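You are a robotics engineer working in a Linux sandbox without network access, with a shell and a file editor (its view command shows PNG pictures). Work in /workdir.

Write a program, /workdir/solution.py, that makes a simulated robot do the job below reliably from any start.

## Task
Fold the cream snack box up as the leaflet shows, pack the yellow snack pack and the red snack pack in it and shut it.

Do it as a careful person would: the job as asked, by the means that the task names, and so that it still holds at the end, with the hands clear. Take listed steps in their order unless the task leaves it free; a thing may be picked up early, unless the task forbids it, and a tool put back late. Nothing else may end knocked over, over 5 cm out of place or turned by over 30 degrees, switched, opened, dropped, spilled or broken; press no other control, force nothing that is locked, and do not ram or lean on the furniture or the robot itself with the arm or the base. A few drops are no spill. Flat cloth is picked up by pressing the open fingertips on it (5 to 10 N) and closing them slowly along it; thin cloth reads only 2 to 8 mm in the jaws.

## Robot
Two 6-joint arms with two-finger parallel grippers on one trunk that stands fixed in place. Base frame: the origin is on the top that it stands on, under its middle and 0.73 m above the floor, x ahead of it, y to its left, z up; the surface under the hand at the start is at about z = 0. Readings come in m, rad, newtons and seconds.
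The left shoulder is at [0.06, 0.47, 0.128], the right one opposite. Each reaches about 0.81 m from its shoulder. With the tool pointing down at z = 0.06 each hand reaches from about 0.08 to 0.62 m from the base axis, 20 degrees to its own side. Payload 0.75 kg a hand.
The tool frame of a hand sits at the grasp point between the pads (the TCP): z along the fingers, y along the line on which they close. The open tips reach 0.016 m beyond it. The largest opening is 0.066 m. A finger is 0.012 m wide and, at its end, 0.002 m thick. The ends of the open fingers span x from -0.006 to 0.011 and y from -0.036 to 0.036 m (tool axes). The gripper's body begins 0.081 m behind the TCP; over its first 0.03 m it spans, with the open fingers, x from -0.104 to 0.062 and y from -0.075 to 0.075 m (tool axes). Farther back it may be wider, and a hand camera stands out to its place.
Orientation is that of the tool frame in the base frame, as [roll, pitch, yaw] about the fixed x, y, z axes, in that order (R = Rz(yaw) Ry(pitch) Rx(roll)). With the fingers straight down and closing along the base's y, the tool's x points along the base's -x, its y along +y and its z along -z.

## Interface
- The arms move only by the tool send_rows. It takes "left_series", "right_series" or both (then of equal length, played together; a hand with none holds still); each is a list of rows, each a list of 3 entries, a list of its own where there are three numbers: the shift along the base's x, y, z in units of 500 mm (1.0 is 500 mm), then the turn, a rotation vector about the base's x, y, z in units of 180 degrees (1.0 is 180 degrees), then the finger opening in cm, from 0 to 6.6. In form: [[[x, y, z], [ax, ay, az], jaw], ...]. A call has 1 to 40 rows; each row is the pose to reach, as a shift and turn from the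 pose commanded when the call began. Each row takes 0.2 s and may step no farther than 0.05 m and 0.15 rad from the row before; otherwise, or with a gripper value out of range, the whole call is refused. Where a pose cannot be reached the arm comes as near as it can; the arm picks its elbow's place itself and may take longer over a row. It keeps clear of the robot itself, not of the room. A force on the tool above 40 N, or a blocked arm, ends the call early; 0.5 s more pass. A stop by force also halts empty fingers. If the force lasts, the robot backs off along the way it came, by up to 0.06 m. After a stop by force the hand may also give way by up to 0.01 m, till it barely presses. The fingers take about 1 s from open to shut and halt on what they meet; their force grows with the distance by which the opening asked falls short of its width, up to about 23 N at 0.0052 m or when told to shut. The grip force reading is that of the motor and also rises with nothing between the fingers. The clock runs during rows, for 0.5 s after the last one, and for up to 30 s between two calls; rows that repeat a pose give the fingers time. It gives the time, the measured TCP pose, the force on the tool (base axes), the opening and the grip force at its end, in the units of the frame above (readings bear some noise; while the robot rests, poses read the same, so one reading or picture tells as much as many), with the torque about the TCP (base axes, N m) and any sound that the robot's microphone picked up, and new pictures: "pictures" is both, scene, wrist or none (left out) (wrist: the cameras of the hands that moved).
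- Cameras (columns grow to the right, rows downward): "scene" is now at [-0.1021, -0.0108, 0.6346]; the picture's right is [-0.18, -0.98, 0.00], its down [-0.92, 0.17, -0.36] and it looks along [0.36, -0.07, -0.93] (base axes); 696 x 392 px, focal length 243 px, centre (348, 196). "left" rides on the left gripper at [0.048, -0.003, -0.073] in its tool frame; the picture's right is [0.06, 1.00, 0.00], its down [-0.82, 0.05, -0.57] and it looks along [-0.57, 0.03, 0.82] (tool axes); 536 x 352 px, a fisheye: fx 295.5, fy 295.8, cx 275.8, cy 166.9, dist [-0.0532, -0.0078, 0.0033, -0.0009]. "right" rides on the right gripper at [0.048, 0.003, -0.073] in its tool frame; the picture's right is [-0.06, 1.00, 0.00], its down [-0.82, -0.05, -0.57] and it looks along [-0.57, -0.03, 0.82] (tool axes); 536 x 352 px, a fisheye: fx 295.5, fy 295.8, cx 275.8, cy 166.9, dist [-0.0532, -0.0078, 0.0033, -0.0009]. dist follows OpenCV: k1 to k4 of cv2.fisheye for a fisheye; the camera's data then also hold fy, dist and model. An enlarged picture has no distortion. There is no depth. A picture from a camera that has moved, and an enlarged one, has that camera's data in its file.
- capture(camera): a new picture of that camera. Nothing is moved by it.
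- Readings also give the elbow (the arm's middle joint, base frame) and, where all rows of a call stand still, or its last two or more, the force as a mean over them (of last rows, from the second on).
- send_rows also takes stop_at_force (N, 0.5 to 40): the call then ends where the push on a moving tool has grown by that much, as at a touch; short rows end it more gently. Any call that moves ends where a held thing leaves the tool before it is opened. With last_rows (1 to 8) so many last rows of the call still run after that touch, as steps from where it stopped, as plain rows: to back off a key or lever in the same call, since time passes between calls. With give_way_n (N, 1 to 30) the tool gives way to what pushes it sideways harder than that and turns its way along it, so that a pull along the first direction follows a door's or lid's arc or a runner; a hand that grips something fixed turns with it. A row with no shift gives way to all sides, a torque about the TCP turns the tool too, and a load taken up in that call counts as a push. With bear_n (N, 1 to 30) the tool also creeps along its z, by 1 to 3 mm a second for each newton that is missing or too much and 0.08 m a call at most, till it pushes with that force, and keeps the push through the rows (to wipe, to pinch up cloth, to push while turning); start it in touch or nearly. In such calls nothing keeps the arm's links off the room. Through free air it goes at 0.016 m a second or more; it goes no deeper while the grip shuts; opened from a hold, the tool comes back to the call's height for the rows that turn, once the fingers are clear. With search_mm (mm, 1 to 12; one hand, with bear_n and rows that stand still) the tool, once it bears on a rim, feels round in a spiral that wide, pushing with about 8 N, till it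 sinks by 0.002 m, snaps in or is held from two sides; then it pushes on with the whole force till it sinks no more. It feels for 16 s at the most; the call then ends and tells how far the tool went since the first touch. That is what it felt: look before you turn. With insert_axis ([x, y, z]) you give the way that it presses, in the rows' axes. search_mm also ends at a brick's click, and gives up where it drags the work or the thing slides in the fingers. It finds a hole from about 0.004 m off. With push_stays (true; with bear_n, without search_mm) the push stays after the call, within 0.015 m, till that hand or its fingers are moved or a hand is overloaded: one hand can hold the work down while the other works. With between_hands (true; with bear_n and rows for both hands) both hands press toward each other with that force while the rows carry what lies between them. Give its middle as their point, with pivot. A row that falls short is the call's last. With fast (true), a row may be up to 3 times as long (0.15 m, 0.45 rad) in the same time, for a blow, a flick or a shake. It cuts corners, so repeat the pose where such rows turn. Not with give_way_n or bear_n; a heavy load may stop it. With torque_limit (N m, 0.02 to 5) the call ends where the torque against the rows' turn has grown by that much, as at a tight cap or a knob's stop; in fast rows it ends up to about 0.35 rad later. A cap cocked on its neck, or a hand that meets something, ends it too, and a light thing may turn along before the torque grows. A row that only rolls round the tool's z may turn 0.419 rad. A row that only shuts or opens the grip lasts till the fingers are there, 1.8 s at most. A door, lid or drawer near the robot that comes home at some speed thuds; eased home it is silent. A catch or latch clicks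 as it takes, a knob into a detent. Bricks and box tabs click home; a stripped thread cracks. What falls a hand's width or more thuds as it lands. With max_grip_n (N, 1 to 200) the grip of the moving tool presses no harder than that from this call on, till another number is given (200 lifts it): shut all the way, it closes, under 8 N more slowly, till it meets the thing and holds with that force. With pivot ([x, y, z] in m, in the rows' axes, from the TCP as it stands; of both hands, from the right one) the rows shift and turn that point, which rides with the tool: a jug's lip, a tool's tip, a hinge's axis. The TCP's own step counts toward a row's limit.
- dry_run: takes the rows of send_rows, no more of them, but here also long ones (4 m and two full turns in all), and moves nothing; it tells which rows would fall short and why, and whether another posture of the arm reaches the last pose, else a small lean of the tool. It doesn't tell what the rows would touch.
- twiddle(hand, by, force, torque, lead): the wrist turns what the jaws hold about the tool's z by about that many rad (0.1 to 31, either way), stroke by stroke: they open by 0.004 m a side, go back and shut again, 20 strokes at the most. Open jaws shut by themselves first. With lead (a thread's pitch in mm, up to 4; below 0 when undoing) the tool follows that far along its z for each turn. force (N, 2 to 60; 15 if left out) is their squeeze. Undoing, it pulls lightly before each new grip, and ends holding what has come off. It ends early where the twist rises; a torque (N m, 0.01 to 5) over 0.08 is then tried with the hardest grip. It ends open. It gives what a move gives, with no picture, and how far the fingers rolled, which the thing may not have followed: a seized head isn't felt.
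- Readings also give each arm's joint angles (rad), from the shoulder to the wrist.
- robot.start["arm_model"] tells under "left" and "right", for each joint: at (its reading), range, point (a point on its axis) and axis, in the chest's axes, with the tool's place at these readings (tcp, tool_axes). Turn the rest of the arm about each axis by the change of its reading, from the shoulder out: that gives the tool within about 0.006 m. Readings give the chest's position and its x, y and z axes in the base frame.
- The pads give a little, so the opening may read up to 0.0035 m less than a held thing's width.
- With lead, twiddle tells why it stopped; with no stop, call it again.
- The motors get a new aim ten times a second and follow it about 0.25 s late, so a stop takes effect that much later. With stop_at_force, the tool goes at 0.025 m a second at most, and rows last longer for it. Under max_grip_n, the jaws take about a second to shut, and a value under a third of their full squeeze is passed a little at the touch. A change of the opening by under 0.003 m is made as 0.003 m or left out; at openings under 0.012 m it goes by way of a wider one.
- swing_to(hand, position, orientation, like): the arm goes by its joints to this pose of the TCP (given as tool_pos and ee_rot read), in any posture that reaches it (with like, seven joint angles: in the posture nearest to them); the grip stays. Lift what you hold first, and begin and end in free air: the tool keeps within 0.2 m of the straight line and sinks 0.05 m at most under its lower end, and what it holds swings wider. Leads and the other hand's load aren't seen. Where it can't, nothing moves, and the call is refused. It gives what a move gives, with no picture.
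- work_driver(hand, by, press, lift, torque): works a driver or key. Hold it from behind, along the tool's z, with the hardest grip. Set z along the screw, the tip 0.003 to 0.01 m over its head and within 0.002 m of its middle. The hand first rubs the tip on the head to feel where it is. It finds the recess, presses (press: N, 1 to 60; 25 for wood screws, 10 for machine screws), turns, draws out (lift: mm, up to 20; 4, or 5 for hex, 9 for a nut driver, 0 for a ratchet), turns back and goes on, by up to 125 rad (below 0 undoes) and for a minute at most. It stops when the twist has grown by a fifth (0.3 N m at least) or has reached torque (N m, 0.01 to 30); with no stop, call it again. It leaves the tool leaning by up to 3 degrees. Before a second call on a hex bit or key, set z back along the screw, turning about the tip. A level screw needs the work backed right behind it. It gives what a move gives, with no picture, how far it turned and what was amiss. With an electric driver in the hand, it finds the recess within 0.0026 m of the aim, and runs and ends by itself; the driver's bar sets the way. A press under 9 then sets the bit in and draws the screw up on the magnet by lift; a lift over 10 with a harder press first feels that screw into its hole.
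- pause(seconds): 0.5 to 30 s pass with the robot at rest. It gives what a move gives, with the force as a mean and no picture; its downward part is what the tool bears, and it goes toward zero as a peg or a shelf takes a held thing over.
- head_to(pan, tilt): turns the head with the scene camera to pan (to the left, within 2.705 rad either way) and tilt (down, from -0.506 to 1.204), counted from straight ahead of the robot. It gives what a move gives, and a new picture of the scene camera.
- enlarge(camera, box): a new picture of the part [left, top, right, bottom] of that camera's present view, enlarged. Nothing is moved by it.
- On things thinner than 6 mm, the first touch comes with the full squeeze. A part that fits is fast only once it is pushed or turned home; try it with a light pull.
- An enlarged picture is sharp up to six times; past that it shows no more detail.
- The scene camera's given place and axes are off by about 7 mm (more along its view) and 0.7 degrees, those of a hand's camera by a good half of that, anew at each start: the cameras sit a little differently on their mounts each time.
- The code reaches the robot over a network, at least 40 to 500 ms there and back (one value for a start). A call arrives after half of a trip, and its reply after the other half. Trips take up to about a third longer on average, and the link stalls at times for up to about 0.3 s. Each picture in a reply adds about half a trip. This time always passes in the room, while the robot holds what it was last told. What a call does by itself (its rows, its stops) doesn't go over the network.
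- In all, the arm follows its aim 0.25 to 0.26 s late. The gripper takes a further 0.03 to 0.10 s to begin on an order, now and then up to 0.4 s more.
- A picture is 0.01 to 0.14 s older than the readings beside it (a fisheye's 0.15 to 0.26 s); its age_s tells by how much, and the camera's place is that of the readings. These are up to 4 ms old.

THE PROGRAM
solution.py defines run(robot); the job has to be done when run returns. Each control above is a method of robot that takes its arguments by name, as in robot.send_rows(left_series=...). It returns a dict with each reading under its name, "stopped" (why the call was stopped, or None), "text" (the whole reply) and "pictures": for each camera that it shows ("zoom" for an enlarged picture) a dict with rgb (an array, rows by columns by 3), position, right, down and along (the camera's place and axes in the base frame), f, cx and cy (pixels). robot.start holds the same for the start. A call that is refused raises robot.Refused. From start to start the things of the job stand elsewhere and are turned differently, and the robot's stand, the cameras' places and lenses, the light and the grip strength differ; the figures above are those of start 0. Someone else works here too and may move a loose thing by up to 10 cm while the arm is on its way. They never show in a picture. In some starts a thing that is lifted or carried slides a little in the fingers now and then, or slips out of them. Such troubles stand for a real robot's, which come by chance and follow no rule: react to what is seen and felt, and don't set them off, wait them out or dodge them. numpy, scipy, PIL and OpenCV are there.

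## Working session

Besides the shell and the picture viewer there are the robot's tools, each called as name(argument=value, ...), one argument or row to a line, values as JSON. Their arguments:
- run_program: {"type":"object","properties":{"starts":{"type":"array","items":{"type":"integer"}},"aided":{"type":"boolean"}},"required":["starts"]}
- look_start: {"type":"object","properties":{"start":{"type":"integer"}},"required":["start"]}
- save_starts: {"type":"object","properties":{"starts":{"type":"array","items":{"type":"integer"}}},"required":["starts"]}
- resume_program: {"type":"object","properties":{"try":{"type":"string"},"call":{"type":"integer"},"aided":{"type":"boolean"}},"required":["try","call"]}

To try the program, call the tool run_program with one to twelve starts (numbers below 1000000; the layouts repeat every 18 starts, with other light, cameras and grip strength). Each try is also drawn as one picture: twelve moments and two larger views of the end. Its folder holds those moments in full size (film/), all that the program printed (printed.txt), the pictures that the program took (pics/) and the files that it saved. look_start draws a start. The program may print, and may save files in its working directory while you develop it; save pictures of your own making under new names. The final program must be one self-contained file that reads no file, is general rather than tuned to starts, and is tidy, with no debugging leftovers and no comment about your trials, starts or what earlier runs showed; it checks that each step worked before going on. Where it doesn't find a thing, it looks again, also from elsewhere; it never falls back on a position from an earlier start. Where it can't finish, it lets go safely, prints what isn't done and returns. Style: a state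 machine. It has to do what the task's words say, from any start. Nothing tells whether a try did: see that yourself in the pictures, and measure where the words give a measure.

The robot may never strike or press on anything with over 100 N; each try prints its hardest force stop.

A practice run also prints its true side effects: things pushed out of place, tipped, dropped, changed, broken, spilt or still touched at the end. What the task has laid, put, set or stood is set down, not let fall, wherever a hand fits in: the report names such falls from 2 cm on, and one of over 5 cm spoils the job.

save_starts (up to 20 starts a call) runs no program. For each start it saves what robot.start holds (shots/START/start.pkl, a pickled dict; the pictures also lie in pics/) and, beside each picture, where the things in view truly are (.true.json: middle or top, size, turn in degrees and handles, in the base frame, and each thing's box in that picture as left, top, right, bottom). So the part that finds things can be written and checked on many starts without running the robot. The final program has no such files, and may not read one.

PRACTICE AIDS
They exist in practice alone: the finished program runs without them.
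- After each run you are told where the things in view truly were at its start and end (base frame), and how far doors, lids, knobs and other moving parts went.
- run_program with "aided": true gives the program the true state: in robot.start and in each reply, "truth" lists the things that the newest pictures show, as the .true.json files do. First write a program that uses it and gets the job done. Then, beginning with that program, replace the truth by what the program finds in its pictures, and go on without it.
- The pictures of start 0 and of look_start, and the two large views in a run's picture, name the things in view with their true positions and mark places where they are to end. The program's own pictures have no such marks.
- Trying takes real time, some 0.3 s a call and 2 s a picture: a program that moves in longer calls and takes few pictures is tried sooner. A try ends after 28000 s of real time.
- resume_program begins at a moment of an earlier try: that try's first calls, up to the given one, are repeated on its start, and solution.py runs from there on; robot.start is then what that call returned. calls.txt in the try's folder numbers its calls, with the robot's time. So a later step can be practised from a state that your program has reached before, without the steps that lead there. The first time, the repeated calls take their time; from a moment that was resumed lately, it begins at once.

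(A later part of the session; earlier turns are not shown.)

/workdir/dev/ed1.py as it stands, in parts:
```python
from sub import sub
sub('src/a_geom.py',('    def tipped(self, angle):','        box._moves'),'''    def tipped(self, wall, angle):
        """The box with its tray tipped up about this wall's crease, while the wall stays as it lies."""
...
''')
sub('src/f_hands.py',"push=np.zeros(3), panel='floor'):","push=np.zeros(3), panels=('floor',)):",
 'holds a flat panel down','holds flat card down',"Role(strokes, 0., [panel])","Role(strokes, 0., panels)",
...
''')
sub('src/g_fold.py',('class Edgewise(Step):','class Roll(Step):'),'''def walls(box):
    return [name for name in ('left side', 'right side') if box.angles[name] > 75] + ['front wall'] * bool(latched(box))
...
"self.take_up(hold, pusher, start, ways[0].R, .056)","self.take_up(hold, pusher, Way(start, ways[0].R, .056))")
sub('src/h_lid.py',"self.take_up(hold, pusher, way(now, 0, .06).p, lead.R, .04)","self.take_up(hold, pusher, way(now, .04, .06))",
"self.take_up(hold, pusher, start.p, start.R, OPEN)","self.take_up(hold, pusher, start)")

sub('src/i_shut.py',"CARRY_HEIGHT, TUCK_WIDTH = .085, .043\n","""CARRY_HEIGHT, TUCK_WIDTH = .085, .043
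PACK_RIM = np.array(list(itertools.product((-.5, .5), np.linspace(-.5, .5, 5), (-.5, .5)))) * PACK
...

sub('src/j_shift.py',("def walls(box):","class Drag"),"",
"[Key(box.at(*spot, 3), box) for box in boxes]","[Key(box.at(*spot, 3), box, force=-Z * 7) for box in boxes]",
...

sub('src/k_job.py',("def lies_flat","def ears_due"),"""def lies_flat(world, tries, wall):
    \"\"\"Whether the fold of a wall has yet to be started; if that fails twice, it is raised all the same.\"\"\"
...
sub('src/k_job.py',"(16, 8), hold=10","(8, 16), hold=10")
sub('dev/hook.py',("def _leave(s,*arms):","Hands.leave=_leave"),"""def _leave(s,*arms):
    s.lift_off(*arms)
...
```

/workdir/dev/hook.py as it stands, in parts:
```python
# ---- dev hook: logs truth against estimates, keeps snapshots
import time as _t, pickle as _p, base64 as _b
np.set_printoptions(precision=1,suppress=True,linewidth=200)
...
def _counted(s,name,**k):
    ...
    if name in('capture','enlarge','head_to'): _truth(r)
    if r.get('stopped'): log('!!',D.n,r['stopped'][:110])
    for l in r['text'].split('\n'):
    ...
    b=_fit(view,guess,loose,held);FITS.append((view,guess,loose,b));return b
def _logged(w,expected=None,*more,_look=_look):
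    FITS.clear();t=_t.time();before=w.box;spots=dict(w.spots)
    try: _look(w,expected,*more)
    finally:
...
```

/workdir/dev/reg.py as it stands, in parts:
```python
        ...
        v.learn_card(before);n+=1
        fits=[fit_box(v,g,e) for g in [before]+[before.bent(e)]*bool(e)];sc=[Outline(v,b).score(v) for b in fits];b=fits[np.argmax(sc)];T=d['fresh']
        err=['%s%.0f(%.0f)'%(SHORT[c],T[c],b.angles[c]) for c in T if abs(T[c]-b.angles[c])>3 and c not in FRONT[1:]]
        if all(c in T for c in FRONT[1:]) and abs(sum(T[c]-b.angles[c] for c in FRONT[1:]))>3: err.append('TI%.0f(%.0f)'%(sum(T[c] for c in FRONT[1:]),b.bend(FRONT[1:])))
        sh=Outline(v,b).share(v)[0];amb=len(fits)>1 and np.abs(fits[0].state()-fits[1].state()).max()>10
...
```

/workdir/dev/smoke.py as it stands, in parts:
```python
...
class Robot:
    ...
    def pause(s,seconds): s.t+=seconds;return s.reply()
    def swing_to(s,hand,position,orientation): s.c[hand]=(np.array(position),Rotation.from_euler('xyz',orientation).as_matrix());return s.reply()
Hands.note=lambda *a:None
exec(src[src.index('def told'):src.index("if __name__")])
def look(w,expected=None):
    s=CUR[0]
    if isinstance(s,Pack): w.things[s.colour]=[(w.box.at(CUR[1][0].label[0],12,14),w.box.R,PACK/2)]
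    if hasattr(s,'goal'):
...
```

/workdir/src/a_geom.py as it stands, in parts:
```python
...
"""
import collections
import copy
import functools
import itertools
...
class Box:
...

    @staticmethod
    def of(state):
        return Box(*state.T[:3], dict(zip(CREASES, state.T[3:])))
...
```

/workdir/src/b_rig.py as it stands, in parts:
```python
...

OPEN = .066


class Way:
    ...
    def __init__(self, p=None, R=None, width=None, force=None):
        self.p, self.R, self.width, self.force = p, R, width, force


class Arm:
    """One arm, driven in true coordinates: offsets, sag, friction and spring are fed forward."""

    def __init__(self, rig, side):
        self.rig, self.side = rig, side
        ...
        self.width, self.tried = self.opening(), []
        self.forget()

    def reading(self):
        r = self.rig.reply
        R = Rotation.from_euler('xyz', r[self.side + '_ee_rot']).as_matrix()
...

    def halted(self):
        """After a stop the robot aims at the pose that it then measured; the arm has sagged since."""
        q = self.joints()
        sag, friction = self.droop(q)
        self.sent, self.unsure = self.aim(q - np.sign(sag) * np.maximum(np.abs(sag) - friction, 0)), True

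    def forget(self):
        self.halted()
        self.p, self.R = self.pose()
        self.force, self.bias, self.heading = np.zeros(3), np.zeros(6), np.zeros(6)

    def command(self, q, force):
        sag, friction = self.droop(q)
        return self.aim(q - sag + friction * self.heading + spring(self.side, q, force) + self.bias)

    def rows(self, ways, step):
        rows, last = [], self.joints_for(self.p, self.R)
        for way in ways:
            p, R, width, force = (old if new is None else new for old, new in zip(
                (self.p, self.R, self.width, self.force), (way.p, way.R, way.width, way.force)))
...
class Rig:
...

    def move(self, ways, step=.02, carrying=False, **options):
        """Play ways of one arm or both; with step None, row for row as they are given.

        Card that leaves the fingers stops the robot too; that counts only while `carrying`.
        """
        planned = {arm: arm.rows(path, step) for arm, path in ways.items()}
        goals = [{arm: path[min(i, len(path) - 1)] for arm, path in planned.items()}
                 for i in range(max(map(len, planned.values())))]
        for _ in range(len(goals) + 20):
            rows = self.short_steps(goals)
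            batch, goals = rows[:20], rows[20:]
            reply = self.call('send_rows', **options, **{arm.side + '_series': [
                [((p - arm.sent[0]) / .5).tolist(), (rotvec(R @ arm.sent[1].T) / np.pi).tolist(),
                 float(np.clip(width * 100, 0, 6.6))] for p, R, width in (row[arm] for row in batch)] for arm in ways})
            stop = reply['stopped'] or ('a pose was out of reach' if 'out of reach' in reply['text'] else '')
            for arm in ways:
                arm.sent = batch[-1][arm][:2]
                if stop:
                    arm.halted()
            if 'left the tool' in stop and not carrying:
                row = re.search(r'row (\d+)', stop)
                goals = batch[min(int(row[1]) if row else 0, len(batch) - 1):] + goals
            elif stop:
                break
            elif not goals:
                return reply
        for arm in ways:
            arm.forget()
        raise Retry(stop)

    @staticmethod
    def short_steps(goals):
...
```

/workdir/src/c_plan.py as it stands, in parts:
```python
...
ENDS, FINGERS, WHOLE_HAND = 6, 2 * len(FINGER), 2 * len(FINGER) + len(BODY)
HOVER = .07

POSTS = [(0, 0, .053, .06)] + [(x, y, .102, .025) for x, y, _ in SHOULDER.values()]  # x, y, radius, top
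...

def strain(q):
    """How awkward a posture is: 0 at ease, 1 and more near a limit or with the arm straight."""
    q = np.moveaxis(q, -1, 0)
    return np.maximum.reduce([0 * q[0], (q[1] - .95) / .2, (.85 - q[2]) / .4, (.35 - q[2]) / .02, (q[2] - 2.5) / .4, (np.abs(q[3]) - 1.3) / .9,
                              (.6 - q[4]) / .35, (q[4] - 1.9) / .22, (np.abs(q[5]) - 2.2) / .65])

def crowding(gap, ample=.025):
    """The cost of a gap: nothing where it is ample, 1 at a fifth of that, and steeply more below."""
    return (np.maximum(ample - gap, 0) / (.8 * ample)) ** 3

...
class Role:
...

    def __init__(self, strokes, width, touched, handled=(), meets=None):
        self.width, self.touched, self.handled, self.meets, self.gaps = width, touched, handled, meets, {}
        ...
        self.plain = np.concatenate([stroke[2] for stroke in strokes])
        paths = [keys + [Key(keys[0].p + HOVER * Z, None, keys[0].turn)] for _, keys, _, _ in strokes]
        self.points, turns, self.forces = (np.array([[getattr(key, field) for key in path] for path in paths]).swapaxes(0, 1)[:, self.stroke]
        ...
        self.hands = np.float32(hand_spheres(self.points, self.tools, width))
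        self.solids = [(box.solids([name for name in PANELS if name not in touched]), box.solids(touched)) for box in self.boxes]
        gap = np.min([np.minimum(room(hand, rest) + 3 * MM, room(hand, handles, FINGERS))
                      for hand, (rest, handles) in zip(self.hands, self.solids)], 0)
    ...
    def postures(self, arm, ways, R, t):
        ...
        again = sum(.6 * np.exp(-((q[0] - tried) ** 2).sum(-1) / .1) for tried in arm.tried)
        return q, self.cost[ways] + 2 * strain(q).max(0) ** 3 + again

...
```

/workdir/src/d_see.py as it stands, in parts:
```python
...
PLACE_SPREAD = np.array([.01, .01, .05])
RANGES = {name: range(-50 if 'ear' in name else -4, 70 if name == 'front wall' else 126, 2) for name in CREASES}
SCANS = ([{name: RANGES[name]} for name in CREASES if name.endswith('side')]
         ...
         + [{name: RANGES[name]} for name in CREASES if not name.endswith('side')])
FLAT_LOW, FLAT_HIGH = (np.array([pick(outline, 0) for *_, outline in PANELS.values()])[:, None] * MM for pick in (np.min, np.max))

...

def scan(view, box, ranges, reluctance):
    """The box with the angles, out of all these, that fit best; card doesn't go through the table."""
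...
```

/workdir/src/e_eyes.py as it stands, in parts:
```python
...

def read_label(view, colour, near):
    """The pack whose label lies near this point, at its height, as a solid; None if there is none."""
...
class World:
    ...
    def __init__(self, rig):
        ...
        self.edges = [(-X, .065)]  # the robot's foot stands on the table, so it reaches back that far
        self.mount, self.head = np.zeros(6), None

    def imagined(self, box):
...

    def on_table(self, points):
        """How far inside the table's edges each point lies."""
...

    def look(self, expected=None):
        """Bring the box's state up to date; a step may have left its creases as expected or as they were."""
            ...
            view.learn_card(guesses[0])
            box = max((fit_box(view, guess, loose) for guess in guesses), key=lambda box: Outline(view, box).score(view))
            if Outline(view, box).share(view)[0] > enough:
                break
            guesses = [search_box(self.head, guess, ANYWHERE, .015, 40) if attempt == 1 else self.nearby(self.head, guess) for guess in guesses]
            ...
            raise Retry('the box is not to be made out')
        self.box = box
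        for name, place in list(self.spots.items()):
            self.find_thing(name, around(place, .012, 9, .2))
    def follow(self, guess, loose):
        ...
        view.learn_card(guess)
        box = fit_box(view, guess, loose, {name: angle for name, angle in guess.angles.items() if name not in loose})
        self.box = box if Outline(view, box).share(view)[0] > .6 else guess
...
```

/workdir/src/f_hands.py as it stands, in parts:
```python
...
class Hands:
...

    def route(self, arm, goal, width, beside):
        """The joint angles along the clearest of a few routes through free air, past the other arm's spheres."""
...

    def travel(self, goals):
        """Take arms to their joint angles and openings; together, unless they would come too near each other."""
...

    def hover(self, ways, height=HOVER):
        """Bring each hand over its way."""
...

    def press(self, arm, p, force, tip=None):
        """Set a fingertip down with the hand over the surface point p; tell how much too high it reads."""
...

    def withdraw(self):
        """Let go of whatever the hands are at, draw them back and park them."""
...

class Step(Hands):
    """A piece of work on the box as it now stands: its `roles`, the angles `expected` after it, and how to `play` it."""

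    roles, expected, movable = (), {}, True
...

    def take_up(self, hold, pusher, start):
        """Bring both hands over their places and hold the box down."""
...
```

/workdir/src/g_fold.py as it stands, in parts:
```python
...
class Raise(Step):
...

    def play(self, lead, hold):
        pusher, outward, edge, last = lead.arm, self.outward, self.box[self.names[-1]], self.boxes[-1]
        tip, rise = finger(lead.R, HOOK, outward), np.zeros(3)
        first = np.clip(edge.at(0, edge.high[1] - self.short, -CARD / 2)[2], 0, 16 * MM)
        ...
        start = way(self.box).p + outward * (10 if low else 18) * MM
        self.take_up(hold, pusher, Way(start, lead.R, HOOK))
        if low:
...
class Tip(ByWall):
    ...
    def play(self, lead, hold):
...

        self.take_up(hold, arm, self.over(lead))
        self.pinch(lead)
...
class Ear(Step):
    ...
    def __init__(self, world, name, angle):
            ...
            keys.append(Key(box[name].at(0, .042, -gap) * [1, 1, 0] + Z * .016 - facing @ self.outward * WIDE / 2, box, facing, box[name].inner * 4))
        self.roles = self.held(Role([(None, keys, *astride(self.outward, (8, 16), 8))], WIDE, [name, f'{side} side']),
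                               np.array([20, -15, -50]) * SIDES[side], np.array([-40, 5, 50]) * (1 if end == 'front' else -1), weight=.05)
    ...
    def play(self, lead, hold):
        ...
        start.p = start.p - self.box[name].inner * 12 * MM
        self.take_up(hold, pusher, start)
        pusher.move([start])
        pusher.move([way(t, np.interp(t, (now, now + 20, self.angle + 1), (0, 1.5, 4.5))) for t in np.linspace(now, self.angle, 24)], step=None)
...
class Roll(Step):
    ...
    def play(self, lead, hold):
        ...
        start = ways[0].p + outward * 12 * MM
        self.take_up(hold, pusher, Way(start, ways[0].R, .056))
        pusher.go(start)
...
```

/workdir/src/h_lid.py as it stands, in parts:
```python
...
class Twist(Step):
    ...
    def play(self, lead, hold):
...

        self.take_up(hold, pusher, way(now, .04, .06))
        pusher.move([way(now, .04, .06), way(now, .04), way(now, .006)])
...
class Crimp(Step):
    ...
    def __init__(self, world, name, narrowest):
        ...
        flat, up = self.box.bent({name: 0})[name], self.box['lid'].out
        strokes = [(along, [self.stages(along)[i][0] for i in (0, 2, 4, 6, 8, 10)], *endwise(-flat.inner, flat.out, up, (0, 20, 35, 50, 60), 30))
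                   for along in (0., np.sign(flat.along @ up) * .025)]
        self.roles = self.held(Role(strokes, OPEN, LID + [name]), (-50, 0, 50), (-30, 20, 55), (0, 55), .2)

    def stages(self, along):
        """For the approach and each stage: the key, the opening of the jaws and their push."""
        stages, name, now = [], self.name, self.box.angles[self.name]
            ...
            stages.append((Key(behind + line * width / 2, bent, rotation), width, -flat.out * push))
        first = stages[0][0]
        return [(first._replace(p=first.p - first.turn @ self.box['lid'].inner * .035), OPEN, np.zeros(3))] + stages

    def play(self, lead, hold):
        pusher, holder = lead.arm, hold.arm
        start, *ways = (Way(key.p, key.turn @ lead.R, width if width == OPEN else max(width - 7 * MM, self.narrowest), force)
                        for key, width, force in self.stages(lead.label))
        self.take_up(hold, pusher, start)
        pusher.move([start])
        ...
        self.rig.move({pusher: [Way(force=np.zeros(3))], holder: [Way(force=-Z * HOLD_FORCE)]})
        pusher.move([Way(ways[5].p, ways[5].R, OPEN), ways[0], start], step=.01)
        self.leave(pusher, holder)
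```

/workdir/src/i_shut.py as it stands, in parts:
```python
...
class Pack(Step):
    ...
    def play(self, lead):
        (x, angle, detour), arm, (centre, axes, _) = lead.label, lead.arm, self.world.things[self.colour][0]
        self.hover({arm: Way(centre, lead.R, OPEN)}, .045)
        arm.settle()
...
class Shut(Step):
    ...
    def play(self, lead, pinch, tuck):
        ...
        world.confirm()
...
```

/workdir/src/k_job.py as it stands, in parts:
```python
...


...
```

```bash
cd /workdir; cat > /tmp/e1.py <<'EOF'
from sub import sub
sub('src/a_geom.py','import collections\nimport copy','import collections\nimport contextlib\nimport copy')
sub('src/b_rig.py',
"""        self.p, self.R, self.width, self.force = p, R, width, force


class Arm:""","""        self.p, self.R, self.width, self.force = p, R, width, force

    def raised(self, height=HOVER):
        return Way(self.p + Z * height, self.R, self.width)


class Arm:""",
"OPEN = .066\n","OPEN, HOVER = .066, .07\n",
"""        self.forget()

    def reading""","""        self.forget()
        self.halted()

    def reading""",
("    def halted(self):","    def command("),
'''    def halted(self):
        """After a stop the robot aims at the pose that it then measured; unless it bears on something, the arm has sagged since."""
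        q = self.joints()
        sag, friction = self.droop(q)
        sunk = np.sign(sag) * np.maximum(np.abs(sag) - friction, 0) * (self.force[2] > -5)
        self.sent, self.unsure = self.aim(q - sunk), True

    def forget(self):
        self.p, self.R = self.pose()
        self.force, self.bias, self.heading = np.zeros(3), np.zeros(6), np.zeros(6)

    def swing(self, q):
        """Let the robot take the arm to these joint angles by its own way; after that its aim is known again."""
        p, R = self.command(q, np.zeros(3))
        self.rig.call('swing_to', hand=self.side, position=p.tolist(), like=np.insert(q, 2, 0).tolist(),
                      orientation=Rotation.from_matrix(R).as_euler('xyz').tolist())
        (self.p, self.R), self.sent, self.unsure = self.pose_at(q), (p, R), False

''',
("    def move(self, ways, step=.02, carrying=False","    @staticmethod\n    def short_steps"),
'''    def move(self, ways, step=.02, carrying=False, **options):
        """Play ways of one arm or both; with step None, row for row as they are given.

        Card that leaves the fingers halts both arms; unless `carrying`, they then go on from there.
        """
        planned = {arm: arm.rows(ways[arm], step) if arm in ways else [(*arm.sent, arm.width)] for arm in self.arms}
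        goals = [{arm: path[min(i, len(path) - 1)] for arm, path in planned.items()}
                 for i in range(max(map(len, planned.values())))]
        for _ in range(len(goals) + 20):
            rows = self.short_steps(goals)
            batch, goals = rows[:20], rows[20:]
            reply = self.call('send_rows', **options, **{arm.side + '_series': [
                [((p - arm.sent[0]) / .5).tolist(), (rotvec(R @ arm.sent[1].T) / np.pi).tolist(),
                 float(np.clip(width * 100, 0, 6.6))] for p, R, width in (row[arm] for row in batch)] for arm in self.arms})
            stop, short = reply['stopped'] or '', [arm for arm in ways if f'{arm.side} hand out of reach' in reply['text']]
            for arm in self.arms:
                arm.sent = batch[-1][arm][:2]
                if stop or arm in short:
                    arm.halted()
            if 'left the tool' in stop and not (carrying or short):
                row = re.search(r'row (\\d+)', stop)
                goals = batch[min(int(row[1]) if row else 0, len(batch) - 1):] + goals
            elif stop or short:
                break
            elif not goals:
                return reply
        for arm in self.arms:
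            arm.forget()
        raise Retry(stop or 'a pose was out of reach')

''')
sub('src/c_plan.py',
"HOVER = .07\n","",
"def strain(q):",'''def crossings(path, sheets):
    """How often an arm passes through these thin solids, given its spheres along a path."""
    count = 0
    for centre, axes, size in sheets:
        local = (path - centre) @ axes
        a, b = local[:-1], local[1:]
        hit = a + (b - a) * a[..., 2:] / (a[..., 2:] - b[..., 2:] + 1e-12)
        count += ((a[..., 2] * b[..., 2] < 0) & (np.abs(hit[..., :2]) < size[:2] + RADII[:, None] / 2).all(-1)).any(-1).sum(0)
    return count


def strain(q):''',
("    q = np.moveaxis(q, -1, 0)\n    return np.maximum.reduce([0 * q[0]","\n\ndef crowding"),
'''    waist, shoulder, elbow, twist, wrist, roll = np.moveaxis(q, -1, 0)
    return np.maximum.reduce([0 * waist, (np.abs(waist) - 2.7) / .25, (shoulder - .95) / .2,
                              (.85 - elbow) / .4, (.35 - elbow) / .02, (elbow - 2.5) / .4, (np.abs(twist) - 1.3) / .9,
                              (.6 - wrist) / .35, (wrist - 1.9) / .22, (np.abs(roll) - 2.2) / .65])
''',
"handled=(), meets=None):","handled=(), meets=None, hover=HOVER):",
"paths = [keys + [Key(keys[0].p + HOVER * Z, None, keys[0].turn)] for _, keys, _, _ in strokes]",
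"paths = [keys + [Key(keys[0].p + hover * Z, None, keys[0].turn)] for _, keys, _, _ in strokes]",
"box.solids(touched)) for box in self.boxes]","box.solids(touched))\n                       for box in self.boxes + self.boxes[:1]]",
"        return q, self.cost[ways] + 2 * strain(q).max(0) ** 3 + again",
"        wraps = (np.abs(np.diff(q[:-1], axis=0)) > np.pi).any((0, 2))\n        return q, self.cost[ways] + 2 * strain(q).max(0) ** 3 + again + 20 * wraps",
)
sub('src/f_hands.py',
("    def route(self","    def travel("),
'''    def hazard(self, arm, path, width, beside):
        """What it costs to take an arm through these joint angles, past the box and the other arm's spheres."""
        at, sheets = arm_spheres(arm, path, max(width, arm.width)), self.world.sheets()
        guard = own_room(spheres(arm.side, path, max(width, arm.width)))
        gaps = [guard, room(at, self.world.but() + sheets), headroom(at), *(between(at, other) for other in beside)]
        costs = crowding(np.min(gaps, 0), .05) + 10 * (guard < 5 * MM) + (5 * np.maximum(strain(path) - .9, 0)) ** 2 + .015
        return costs[1:].sum(0) + 10 * crossings(at, sheets)

    def route(self, arm, goal, width, beside):
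        """The joint angles along a clear route through free air: the best of a few plain ones, improved by trial."""
        start, chance = arm.joints_for(arm.p, arm.R), np.random.default_rng(0)

        def raised(q, by):
            return q - np.array([0, 1, -.3, 0, -.3, 0]) * by

        def path(vias):
            stops = [start, *vias, goal]
            return np.vstack([start] + [np.linspace(a, b, int(np.ceil(np.abs((b - a) / JOINT_STEP).max())) + 1)[1:]
                                        for a, b in zip(stops, stops[1:])])

        def cheapest_of(routes):
            return min(((self.hazard(arm, path(vias), width, beside), np.array(vias)) for vias in routes), key=lambda pair: pair[0])

        cost, vias = cheapest_of([[raised(start, a), raised(goal, b)] for a, b in itertools.product((0, .25, .5), repeat=2)]
                                 + [[raised(start, a), np.r_[waist, PARKED[1:]], raised(goal, b)]
                                    for a, b, waist in itertools.product((0, .25), (0, .25), (start[0], goal[0]))])
        for spread in np.geomspace(.3, .08, 14):
            if cost > 1.5:
                nudges = chance.normal(0, spread, (10, *vias.shape)) * (chance.random((10, len(vias), 1)) < .6)
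                cost, vias = cheapest_of([vias, *vias + nudges])
        return np.vstack([path(vias)[1:], goal])

''',
("    def hover(self","    def press("),
'''    def reach(self, ways):
        """Bring each hand through free air to its way."""
        self.travel({arm: (arm.joints_for(way.p, way.R), way.width or 0.) for arm, way in ways.items()})

    def park(self):
        """Put the arms out of the head camera's way; after a stop, tell the robot anew where they are to be."""
        self.travel({arm: (PARKED, arm.width) for arm in self.rig.arms if np.abs(arm.joints_for(arm.p, arm.R) - PARKED).max() > 1e-4})
        for arm in self.rig.arms:
            if arm.unsure:
                arm.swing(PARKED)

''',
("    def withdraw(self):","\n\nclass Step"),
'''    def way_out(self, arm):
        """The point to which a hand gets away best in a straight line."""
        p, other = arm.pose()[0], self.rig.other(arm)
        ways = unit(np.vstack([ROUND[ROUND[:, 2] >= 0], -arm.R[:, 2], Z - arm.R[:, 2]]))
        path = arm.joints_for(np.linspace(p, p + ways * .08, 9), arm.R)
        costs = self.hazard(arm, path, arm.width, [arm_spheres(other, other.joints(), other.width)])
        return p + ways[np.argmin(costs - 2 * ways[:, 2] + 2 * ways @ arm.R[:, 2])] * .08

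    def withdraw(self):
        """Let go of whatever the hands are at, draw them back and park them; a move that fails is passed over."""
        moves = (lambda arm: arm.go(arm.pose()[0], force=np.zeros(3)),
                 lambda arm: arm.go(width=min(OPEN, arm.opening() + .016) if arm.opening() > MM else 0., max_grip_n=200),
                 lambda arm: arm.move([Way(arm.p + Z * 4 * MM), Way(self.way_out(arm))]))
        for move, arm in itertools.product(moves, [arm for arm in self.rig.arms if arm.pose()[0][2] < .22]):
            with contextlib.suppress(Retry):
                move(arm)
        try:
            self.park()
        except Retry:
            for arm in self.rig.arms:
                arm.swing(PARKED)
''',
("    def take_up(self",None),
'''    def take_up(self, hold, pusher, over):
        """Bring both hands over their places and hold the box down."""
        spot = self.box.at(*hold.label, 3)
        self.reach({hold.arm: Way(spot, hold.R).raised(), pusher: over})
        self.world.confirm()
        self.press(hold.arm, spot, HOLD_FORCE)
''')
sub('src/e_eyes.py',
"        self.mount, self.head = np.zeros(6), None\n","        self.mount, self.head, self.pending = np.zeros(6), None, {}\n",
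"    def on_table(self, points):",'''    def sheets(self):
        """The box's panels as last seen, and as the step under way is expected to leave them."""
        moved = {name for crease in self.pending for name in family(crease)}
        return self.box.solids() + self.box.bent(self.pending).solids(moved) if self.box else []

    def on_table(self, points):''',
("    def look(self, expected=None):","        shown = "),
'''    def look(self):
        """Bring the box's state up to date; a step may have left its creases as expected or as they were."""
        guesses, loose = [self.box] + [self.box.bent(self.pending)] * bool(self.pending), self.pending
''',
"        self.box = box\n        for name, place","        self.box, self.pending = box, {}\n        for name, place")
sub('src/g_fold.py',
"self.take_up(hold, pusher, Way(start, lead.R, HOOK))","self.take_up(hold, pusher, Way(start, lead.R, HOOK).raised())",
"self.take_up(hold, arm, self.over(lead))","self.take_up(hold, arm, self.over(lead).raised())",
"        self.take_up(hold, pusher, start)\n","        self.take_up(hold, pusher, start.raised())\n",
"Way(start, ways[0].R, .056))","Way(start, ways[0].R, .056).raised())",
"        self.roles = self.held(Role([(None, keys, *astride(self.outward, (8, 16), 8))], WIDE, [name, f'{side} side']),",
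"""        tools, costs = astride(self.outward, (8, 16), 8, (-44, -32, -18, -10, 0, 10, 18, 32, 44))
        skids = crowding(.5 - tools[..., 2] @ self.box.bent({name: 0})[name].out, .35) * 2  # fingers that point at the ear's end slip off it
        self.roles = self.held(Role([(None, keys, tools, costs + skids)], WIDE, [name, f'{side} side']),""")
sub('src/h_lid.py',
"self.take_up(hold, pusher, way(now, .04, .06))","self.take_up(hold, pusher, way(now, .04, .06).raised())",
"for i in (0, 2, 4, 6, 8, 10)]","for i in (0, 1, 3, 5, 7, 9, 11)]",
"Role(strokes, OPEN, LID + [name]), (-50","Role(strokes, OPEN, LID + [name], hover=0.), (-50",
"For the approach and each stage","For the approach round the lid's side and for each stage",
("        first = stages[0][0]\n","\n    def play(self, lead, hold):\n        pusher, holder"),
'''        first, flat = stages[0][0], self.box.bent({name: 0})[name]
        return [(first._replace(p=first.p + flat.out * out - flat.inner * back), OPEN, np.zeros(3))
                for out, back in ((.055, .04), (0, .025))] + stages
''',
"        start, *ways = (Way(key.p","        clear, start, *ways = (Way(key.p",
"                        for key, width, force in self.stages(lead.label))\n        self.take_up(hold, pusher, start)",
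"                               for key, width, force in self.stages(lead.label))\n        self.take_up(hold, pusher, clear)",
"ways[0], start], step=.01)\n        self.leave(pusher, holder)","ways[0], start, clear], step=.01)\n        self.leave(holder)")
sub('src/i_shut.py',
"self.hover({arm: Way(centre, lead.R, OPEN)}, .045)","self.reach({arm: Way(centre, lead.R, OPEN).raised(.045)})",
"self.hover({holder: Way(spot, pinch.R, .03), pusher: Way(start, ways[0].R)})","self.reach({holder: Way(spot, pinch.R, .03).raised(), pusher: Way(start, ways[0].R).raised()})",
"self.hover({holder: first}, .04)","self.reach({holder: first.raised(.04)})",
"self.hover({lead.arm: Way(self.spot, lead.R)})","self.reach({lead.arm: Way(self.spot, lead.R).raised()})")
sub('src/j_shift.py',
"self.hover({arm: Way(self.box.at(*spot, 3), R) for arm, spot, R, _ in parts})","self.reach({arm: Way(self.box.at(*spot, 3), R).raised() for arm, spot, R, _ in parts})",
"self.hover({arm: self.over(lead)})","self.reach({arm: self.over(lead).raised()})")
sub('src/k_job.py',
("def sides_due","\n\ndef ears_due"),
'''def sides_due(world, tries):
    """A side that lies flat is first lifted a little, so that a finger gets under its edge."""
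    steps = {}
    for name in 'left side', 'right side':
        if world.box.angles[name] < 4.5 and tries[Raise, f'{name} a little'] <= 2 * tries[Raise, name] + 1:
            steps[f'{name} a little'] = Raise(world, [name], [(30,)], {name: 10}, ((0, 30), (0, 15)), 26, (8, 14), hold=.5, step=3.5)
        elif world.box.angles[name] < 82 - 2 * min(tries[Raise, name], 4):
            expected = {name: 88} | dict.fromkeys(family(name)[1:], -20)
            steps[name] = Raise(world, [name], [(149,)], expected, ((135, 148), (8, 10)), 11, (8, 16), hold=10, jam=20)
    return steps
''',
"self.state, self.pending, self.shifts, self.last = 'survey', {}, 0, None","self.state, self.shifts, self.last = 'survey', 0, None",
"self.world.look(self.pending)","self.world.look()",
"        self.pending = step.expected\n","        self.world.pending = step.expected\n",
"        self.world.look(step.expected)\n","        self.world.look()\n",
"        self.world.look(Shut.expected)\n","        self.world.pending = Shut.expected\n        self.world.look()\n")
EOF
PYTHONPATH=dev python /tmp/e1.py; cat /tmp/reg_a.txt /tmp/reg_b.txt
```

```text
(no output)
```

```bash
cd /workdir; sleep 240; cat /tmp/reg_a.txt /tmp/reg_b.txt
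```

```text
080_start0 2.9s 270: F0(10) LS1(120) B0(92) LF0(8) RS0(116) RF0(12) L-0(81) RB0(14) LW0(82) TI0(96) s0.08 | 293: RF0(-3) s0.99 | 319: RF0(-3) s0.98 | 390: LS79(83) s0.92 | 452: RS75(78) s0.82 | 471: RF89(93) s0.84 | 490: RF89(93) s0.86 | 534: RF89(93) s0.91 | 764: LB86(-6) RB88(-2) L36(12) LW67(74) RW65(114) s0.44 d17 | 803: L29(34) RW64(75) s0.78 | 820: L29(35) s0.78 | 836: B5(1) s0.78 | 862: LW53(70) P0(124) L13(30) s0.67 | 880: L13(19) P0(14) s0.78 | 909: B4(-0) L16(10) s0.81 | 940: L5(11) s0.84 | 956: L5(10) s0.84 | 975: LW72(67) s0.82 | 994: LW69(73) P0(114) s0.76
080_start3 3.7s 361: RF98(102) s0.87 | 383: TI3(6) s0.86 | 539: LW0(-3) s0.77 | 588: L21(24) LW66(70) s0.79
080_start7 3.3s 279: LF92(95) s0.87 | 298: TI0(6) s0.88 | 317: TI0(4) s0.92 | 329: TI0(4) s0.89 | 678: B54(43) P-1(6) RW72(76) L6(21) LW93(105) s0.74 | 702: B9(12) L20(16) s0.91 d-69 | 847: L46(42) B86(92) P0(8) RB90(100) LB89(85) s0.63 d17 | 853: L68(53) RB90(84) s0.59 | 877: B87(59) P13(-1) LB86(89) L47(33) RW101(98) LW91(14) s0.21 d-11 | 880: L47(50) s0.86 d-61
080_start12 2.7s 206: RF0(-3) s0.96 | 228: RF0(-3) s0.96 | 247: RF0(-3) s0.96 | 347: RB94(89) s0.95 | 368: LB-38(39) s0.94 | 380: LS89(95) LW0(-4) s0.91 | 414: LW0(-4) s0.94 | 431: LW0(-4) s0.91 | 447: RS76(83) s0.85 | 804: B54(0) RW71(64) L5(9) RB93(81) s0.23 d-1 | 819: B33(29) RW71(65) L-2(2) s0.84 | 835: B33(30) s0.85 | 902: L-1(3) s0.81 | 915: P1(18) s0.78 | 933: P1(14) LW56(61) RW102(98) s0.77 | 951: P1(14) LW56(60) RW102(98) s0.78 | 967: P1(24) s0.78 | 984: P1(24) s0.80 | 1002: P1(24) LW56(61) s0.78 | 1016: B3(0) P1(30) RW102(97) s0.70
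```

```bash
cd /workdir; export OMP_NUM_THREADS=1; python dev/lk.py 3 runs/080_start0/look0764.pkl runs/080_start0/look0862.pkl runs/080_start7/look0678.pkl runs/080_start7/look0877.pkl runs/080_start12/look0804.pkl runs/080_start12/look0967.pkl; python -c "
import cv2;im=cv2.imread('pics/a.png');print(im.shape);k=1500/im.shape[1];cv2.imwrite('pics/a.png',cv2.resize(im,None,fx=k,fy=k,interpolation=cv2.INTER_AREA))"
```

```text
0764 (392, 696, 3) 33.5s 0862 (392, 696, 3) 37.9s 0678 (392, 696, 3) 4.6s 0877 (392, 696, 3) 22.9s 0804 (392, 696, 3) 63.6s 0967 (392, 696, 3) 2.6s (784, 2088, 3)
```

View /workdir/pics/a.png

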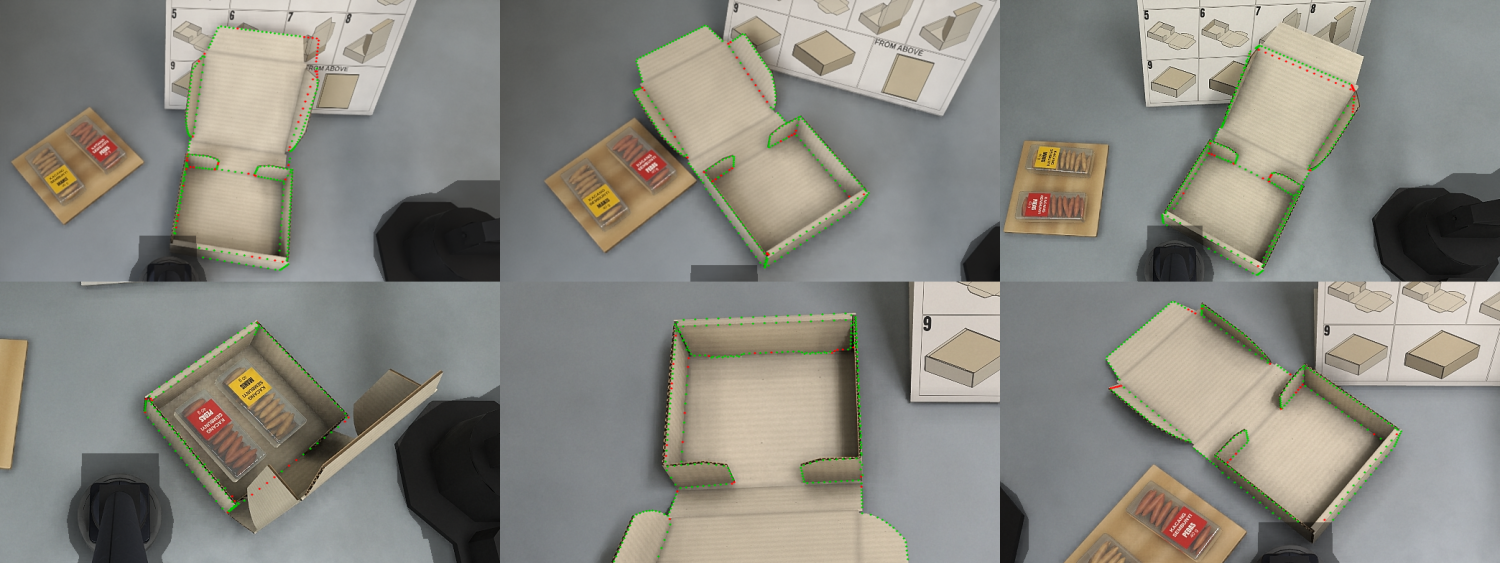

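```bash
cd /workdir; cat /tmp/reg_a.txt /tmp/reg_b.txt | tail -n +3 | cut -c1-900 | grep -v "start7\|start12"; cat > /tmp/e2.py <<'EOF'
from sub import sub
sub('src/d_see.py',
("RANGES = ","FLAT_LOW"),
'''RANGES = {name: range(-50 if 'ear' in name else -24 if 'wing' in name else -4, {'front wall': 70, 'lid flap': 100}.get(name, 116), 2)
          for name in CREASES}
# What is scanned, in this order, if one of these panels is in doubt.
SCANS = ([({name: RANGES[name]}, [name]) for name in CREASES if name.endswith('side')]
         + [({'front wall': range(0, 70, 5), 'inner wall': range(-6, 100, 6)}, FRONT),
            ({'back wall': range(0, 94, 4), 'lid': range(-3, 99, 3)}, family('back wall'))]
         + [({name: RANGES[name]}, [name]) for name in CREASES if not name.endswith('side')])
''',
("def scan(view",None),
'''def surprise(box, guess, loose):
    """How unlikely it is that the creases are so far from the guess; loose ones and the lid's hinges give readily."""
    return sum((2.5 if name in (*loose, *LID[:2]) else 6) * (np.hypot(1, (box.angles[name] - guess.angles[name]) / 20) - 1) for name in CREASES)


def scan(view, box, ranges, guess, loose):
    """The box with the angles, out of all these, that fit best; card doesn't go through the table."""
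    grid = np.array(list(itertools.product(*ranges.values())), float)
    states = np.tile(box.state(), (len(grid) + 1, 1))
    states[1:, [3 + CREASES.index(name) for name in ranges]] = grid
    scores = -surprise(Box.of(states), guess, loose)
    for part in np.array_split(np.arange(len(states)), len(states) // 12 + 1):
        outline = Outline(view, Box.of(states[part]))
        scores[part] += outline.score(view, 1.2 * len(ranges)) - 20 * (outline.points[..., 2].min(1) < -5 * MM)
    return Box.of(states[np.argmax(scores)])


def fit_box(view, guess, loose, held=None):
    """The box as the view shows it, and how well it fits. Loose creases, and panels that don't show as guessed, are searched for."""
    held = held or held_angles(guess)
    guess = guess.bent({name: 0. for name in CREASES if abs(guess.angles[name]) < 3} | held)
    box = search_box(view, guess, around(guess.state()[:3], 5 * MM, 4, .15), 5 * MM, 2)
    spread = [0. if name in held else 8. if name in loose else 2. if guess.angles[name] else .5 for name in CREASES]
    spread = np.r_[PLACE_SPREAD, spread, np.zeros(6)]
    box, _ = refine(view, box, spread, (6, 4, 3))
    for _ in range(3):
        before = box
        for ranges, panels in SCANS:
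            outline = Outline(view, box)
            unclear = any(share < .55 and points > 4 for share, points in (outline.share(view, [name]) for name in panels))
            if (unclear or set(ranges) & set(loose)) and not set(ranges) & set(held):
                box = scan(view, box, ranges, guess, loose)
        box, _ = refine(view, box, spread, (4, 3, 2))
        if np.abs(box.state() - before.state()).max() < 1.5:
            break
    return box, Outline(view, box).score(view) - surprise(box, guess, loose)
''')
sub('src/e_eyes.py',
"def read_label(",'''def sees_through(view, box):
    """Whether a label shows where the lid would hide it."""
    lid = box['lid']
    rgb = view.read(view.rgb, view.project(np.array([lid.at(x, y) for x in np.arange(-.08, .08, .004) for y in np.arange(.01, .155, .004)])))
    return any(np.quantile(level, .975) > np.median(level) + .45 for level in (colourful(rgb, colour) for colour in COLOURS))


def read_label(''',
"""            box = max((fit_box(view, guess, loose) for guess in guesses), key=lambda box: Outline(view, box).score(view))
            if Outline(view, box).share(view)[0] > enough:
""","""            fits = [(box, score) for box, score in (fit_box(view, guess, loose) for guess in guesses) if not (closed(box) and sees_through(view, box))]
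            box, _ = max(fits, key=lambda fit: fit[1], default=(None, 0))
            if box and Outline(view, box).share(view)[0] > enough:
""",
"        box = fit_box(view, guess, loose, {name","        box, _ = fit_box(view, guess, loose, {name")
sub('dev/reg.py',"fits=[fit_box(v,g,e) for g in [before]+[before.bent(e)]*bool(e)];sc=[Outline(v,b).score(v) for b in fits]","fits,sc=zip(*[fit_box(v,g,e) for g in [before]+[before.bent(e)]*bool(e)]);sc=[s-200*(closed(b) and sees_through(v,b)) for b,s in zip(fits,sc)]",
">3 and c not in",">4.5 and c not in","FRONT[1:]))>3:","FRONT[1:]))>6:")
sub('dev/hook.py',
"def _logged(w,expected=None,*more,_look=_look):\n    FITS.clear();t=_t.time();before=w.box;spots=dict(w.spots)\n    try: _look(w,expected,*more)",
"def _logged(w,expected=None,*more,_look=lambda w,e:_look(w)):\n    FITS.clear();t=_t.time();before=w.box;spots=dict(w.spots);expected=expected or dict(w.pending)\n    try: _look(w,expected,*more)",
"if r.get('stopped'): log('!!',D.n,r['stopped'][:110])","if r.get('stopped'): log('!!',D.n,r['stopped'][:110],'<',*[f.name+str(f.lineno) for f in _tb.extract_stack()[-6:-2] if f.name not in('move','go','_snapped','work')])",
"import time as _t,","import traceback as _tb, time as _t,")
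EOF
PYTHONPATH=dev python /tmp/e2.py; export OMP_NUM_THREADS=1 OPENBLAS_NUM_THREADS=1; (python dev/reg.py runs/080_start0:700:1100 runs/080_start5:600:1200 > /tmp/reg_c.txt 2>&1 &) ; python dev/reg.py runs/080_start7:600:900 runs/080_start12:340:450 runs/080_start12:780:1100; cat /tmp/reg_c.txt
```

```text
080_start5 2.8s 624: LW94(-3) L7(78) RW64(70) B41(92) LB86(90) s0.01 d8 | 691: RW58(48) P1(124) s0.80 | 709: B0(4) RW51(57) L5(8) P1(86) s0.79 | 791: L6(10) s0.84 | 810: LB86(5) RW54(103) s0.53 | 984: L7(11) s0.85 d-93 | 1006: L6(11) B4(1) s0.85 d-108 | 1045: P63(60) s0.87 d-69 | 1076: RB92(84) LB90(85) s0.83 | 1082: LB94(90) s0.81 | 1102: P92(75) LB90(94) RW-18(51) s0.80 d-34 | 1108: LW94(89) s0.62 | 1119: RW-20(89) LW94(89) s0.66 | 1125: LW94(89) s0.64
080_start13 3.0s 426: RS89(81) RB88(91) s0.86 | 482: TI0(4) s0.93 | 504: RS89(92) s0.88
080_start7 4.4s 678: B54(44) L6(1) s0.92 | 702: L20(16) s0.91 d-10 | 847: B86(91) P0(9) RB90(102) s0.65 | 853: L68(51) RB90(84) s0.61 | 877: B87(61) P13(-1) L47(31) LW91(59) s0.21 d-194
080_start12 4.4s 347: RB94(89) s0.95 | 368: LB-38(39) s0.94 d32 | 380: LS89(95) LW0(-8) s0.91 | 414: LW0(-6) s0.95 | 431: LW0(-8) s0.91 | 447: RS76(83) s0.84 d3
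080_start12 4.6s 804: B54(4) RW71(96) RB93(81) s0.23 d1 | 1016: P1(-4) s0.79
080_start0 4.4s 764: LB86(80) RB88(80) L36(3) RW65(114) s0.25 | 820: L29(36) s0.69 | 862:  s0.86 d-3 | 880: P0(6) s0.84 | 909: L16(10) s0.81 d-4 | 940: L5(11) s0.83 | 956: L5(10) s0.84 | 975: LW72(67) s0.82
```

```bash
cd /workdir; export OMP_NUM_THREADS=1; ./lq.sh 080_start12 'Ear' 170 | head -32; python dev/lk.py 2 runs/080_start12/look0368.pkl runs/080_start12/look0447.pkl
```

```text
302 Ear RB 0.4 r[-1 5] l[3 5]
319 look LF-16 RB42 @180,-186,172 0.97 
319 Carry for Ear RB to 95,-139,127 1.3 r[-1 0]
331 look LF-24 @94,-138,126 0.93 
331 Ear RB 0.2 r[-1 -3] l[-2 5]
347 look RS81(84) RB94(89) @94,-137,127 0.95 
347 Ear LB 0.4 r[1 3] l[-2 5]
!! 354 stopped in row 10 (right hand): F 42 N 
368 look LB-38(39) @105,-109,128 0.92 
368 Carry for Ear LB to 70,-164,107 4.1 r[0 0]
380 look LS89(92) RS81(85) LB40 LW0(-4) @69,-162,107 0.93 
380 Ear LB 0.1 r[1 0] l[-1 3]
390 PRINT While folding the ears in: the fingertips met nothing
TEXT 399 left OOR (row 2: the arm is stretched; short by 0.01 m 
414 look LS92 LW0(-5) @69,-162,107 0.95 
414 Ear LB 0.1 r[1 -3] l[-1 3]
431 look LS89(92) LB92(94) LW0(-6) @70,-162,107 0.89 
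431 Ear RF 0.4 l[-1 0] r[1 -3]
447 look RS76(83) RF87 LW0(-6) @70,-162,107 0.83 
447 Carry for Ear LF to 95,-184,98 1.5 r[0 3]
460 look LS92 RS76(83) LW0(-6) @94,-183,98 0.90 
460 Ear LF 0.5 r[1 0] l[-2 5]
475 look LS82 RS76(83) LF84 LW-6? @94,-182,98 0.89 
475 Raise right side again 0.1 l[-1 0] r[-1 -6]
483 hooked l [77.3 -41.8 34.3] e [1.8 4.2 -4.4] F [-5.9 1. 0.5] w50 RS77
485 raise l [74.8 -42. 35.2] e [1.4 4. -3.7] F [-3.8 0.5 1.] w50 RS81
487 raise l [69.3 -42.6 36.7] e [0.4 3.4 -2.3] F [-5.8 0.4 1.2] w50 RS90
496 look RS88 LW0(-6) @94,-183,98 0.87 
496 Raise left side again 0.2 r[1 0] l[-4 3]
505 hooked r [-75.4 -34.4 38.] e [0.4 -0.4 -0.5] F [1.5 -0. -1.1] w50 LS84
507 raise r [-73.2 -35.1 38.5] e [0.4 -1.1 -0.3] F [1.3 -1.1 0.7] w50 LS88
509 raise r [-69.9 -35.5 38.9] e [-0.9 -1.5 -0.1] F [6. -1.1 1.] w51 LS92
0368 (392, 696, 3) 13.6s 0447 (392, 696, 3) 4.2s 
```

View /workdir/pics/a.png

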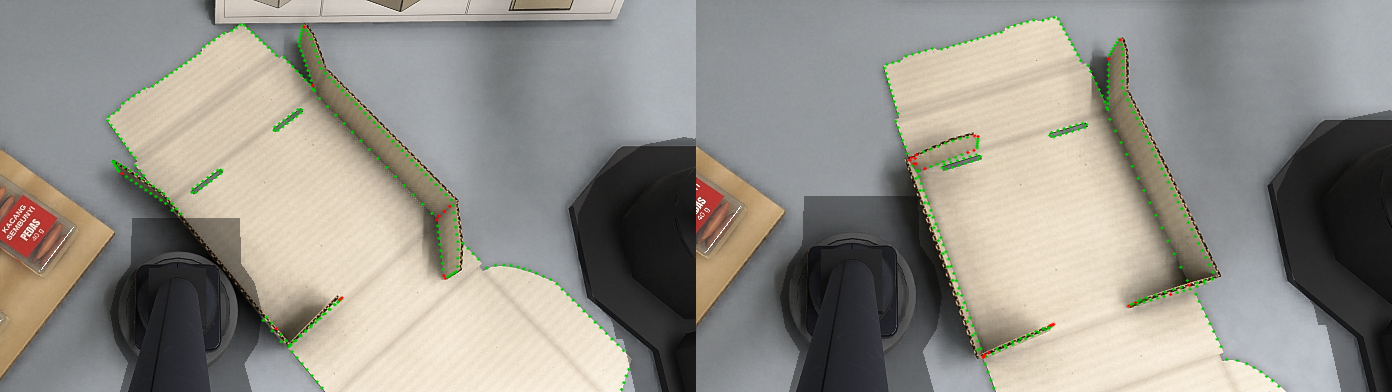

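```bash
cd /workdir; cat > /tmp/e3.py <<'EOF'
from sub import sub
sub('src/k_job.py',
"    return world.box.angles[wall] < 7 and tries","    return world.box.bend(family(wall)[:2]) < 7 and tries",
("    return {name: Raise(world, LID,","\n\ndef wings_due"),
'''    n = 3 if world.box.angles['lid flap'] < 25 else 2  # a folded flap is pushed at its crease
    return {name: Raise(world, LID[:n], [(92, 8, 0)[:n], (92, 45, 1)[:n]], dict(zip(LID[:n], (42, 21, 0))), ((0, 100), (1.5, 2)),
                        4 + min(tries[Raise, name], 3), (26, 16), short=2 * MM, step=3)}
''',
"# ---------------------------------------------------------------- the state machine\n",
'''def come_undone(box):
    """The states whose work on the open lid has yet to be done, or has been lost."""
    lid, angles = box.bend(LID[:2]), box.angles
    lost = {'back': lid < 38, 'wings': min(angles['left lid wing'], angles['right lid wing']) < 76, 'flap': angles['lid flap'] < 45}
    return [state for state in lost if lost[state] and lid < 110]


# ---------------------------------------------------------------- the state machine
''',
"""        steps = STATES[self.state].due(self.world, self.tries)
        if not steps:""","""        for state in come_undone(self.world.box):
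            if STATES[state] not in self.ahead():
                return state
        steps = STATES[self.state].due(self.world, self.tries)
        if not steps:""",
"        if state != 'pack':\n","        if state == 'shut':\n")
sub('dev/smoke.py',"def swing_to(s,hand,position,orientation)","def swing_to(s,hand,position,orientation,like)",
"def look(w,expected=None):\n","def look(w,expected=None):\n    expected,w.pending=w.pending,{}\n")
EOF
PYTHONPATH=dev python /tmp/e3.py; export OMP_NUM_THREADS=1 OPENBLAS_NUM_THREADS=1; (time python dev/smoke.py 14 > /tmp/s14.txt 2>&1 &) ; time python dev/smoke.py 13; sleep 5; cat /tmp/s14.txt
```

```text
[0.9>80,-159,-168] Rall0.1 RaLSl0.2 [11.7>120,-214,-183] Rarr0.3 RaRSr0.2 EaLBr0.2 [1.9>70,-174,-173] EaRBr0.2 EaLFl0.2 [10.4>95,-214,-173] EaRFr1.6 RaLS2r0.1 RaRS2r0.2 [59.0>70,-149,-239] TiFr0.6 RaFl0.5 [1.1>145,-114,-194] RoFl0.3 [57.5>145,-139,-254] TiBl0.1 [2.7>134,-164,-248] RaBr0.7 [12.0>145,-89,-212] TwLWr0.3 [1.6>169,-49,-183] TwRWr0.0 [3.0>85,-184,-263] CrRWl0.8 [12.0>145,-189,-288] CrLWr0.4 [2.1>130,-114,-237] TwPr0.1 Payl0.2 [3.7>169,-34,-198] Parl0.0 [12.0>184,115,-183] ShLr0.1 done sim 1482
[3.8>120,200,-7] Rall0.1 Rarl0.1 RaRSl0.1 RaLSl0.2 EaRBl0.2 [3.6>194,150,-37] EaLBl0.2 EaRFr0.2 EaLFl0.3 RaLS2l0.2 RaRS2l0.2 [5.8>145,135,-112] TiFr0.1 RaFl0.1 RoFl0.4 TiBl0.0 RaBr0.8 TwLWl0.0 [8.7>184,75,-52] CrLWl0.1 [12.0>205,-9,-91] TwRWr0.0 CrRWr0.1 [12.0>184,90,-142] TwPr0.2 Payr0.0 [1.4>205,25,-181] Parr0.0 ShLr0.1 done sim 1120
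real	2m9.011s
user	2m5.909s
sys	0m1.712s

real	2m10.313s
user	2m8.725s
sys	0m0.890s
```

```bash
cd /workdir; ./mk.sh "D.notes=('tipped','hooked','raise','Crimp','Pack','Shut')"
```

```text
(no output)
```

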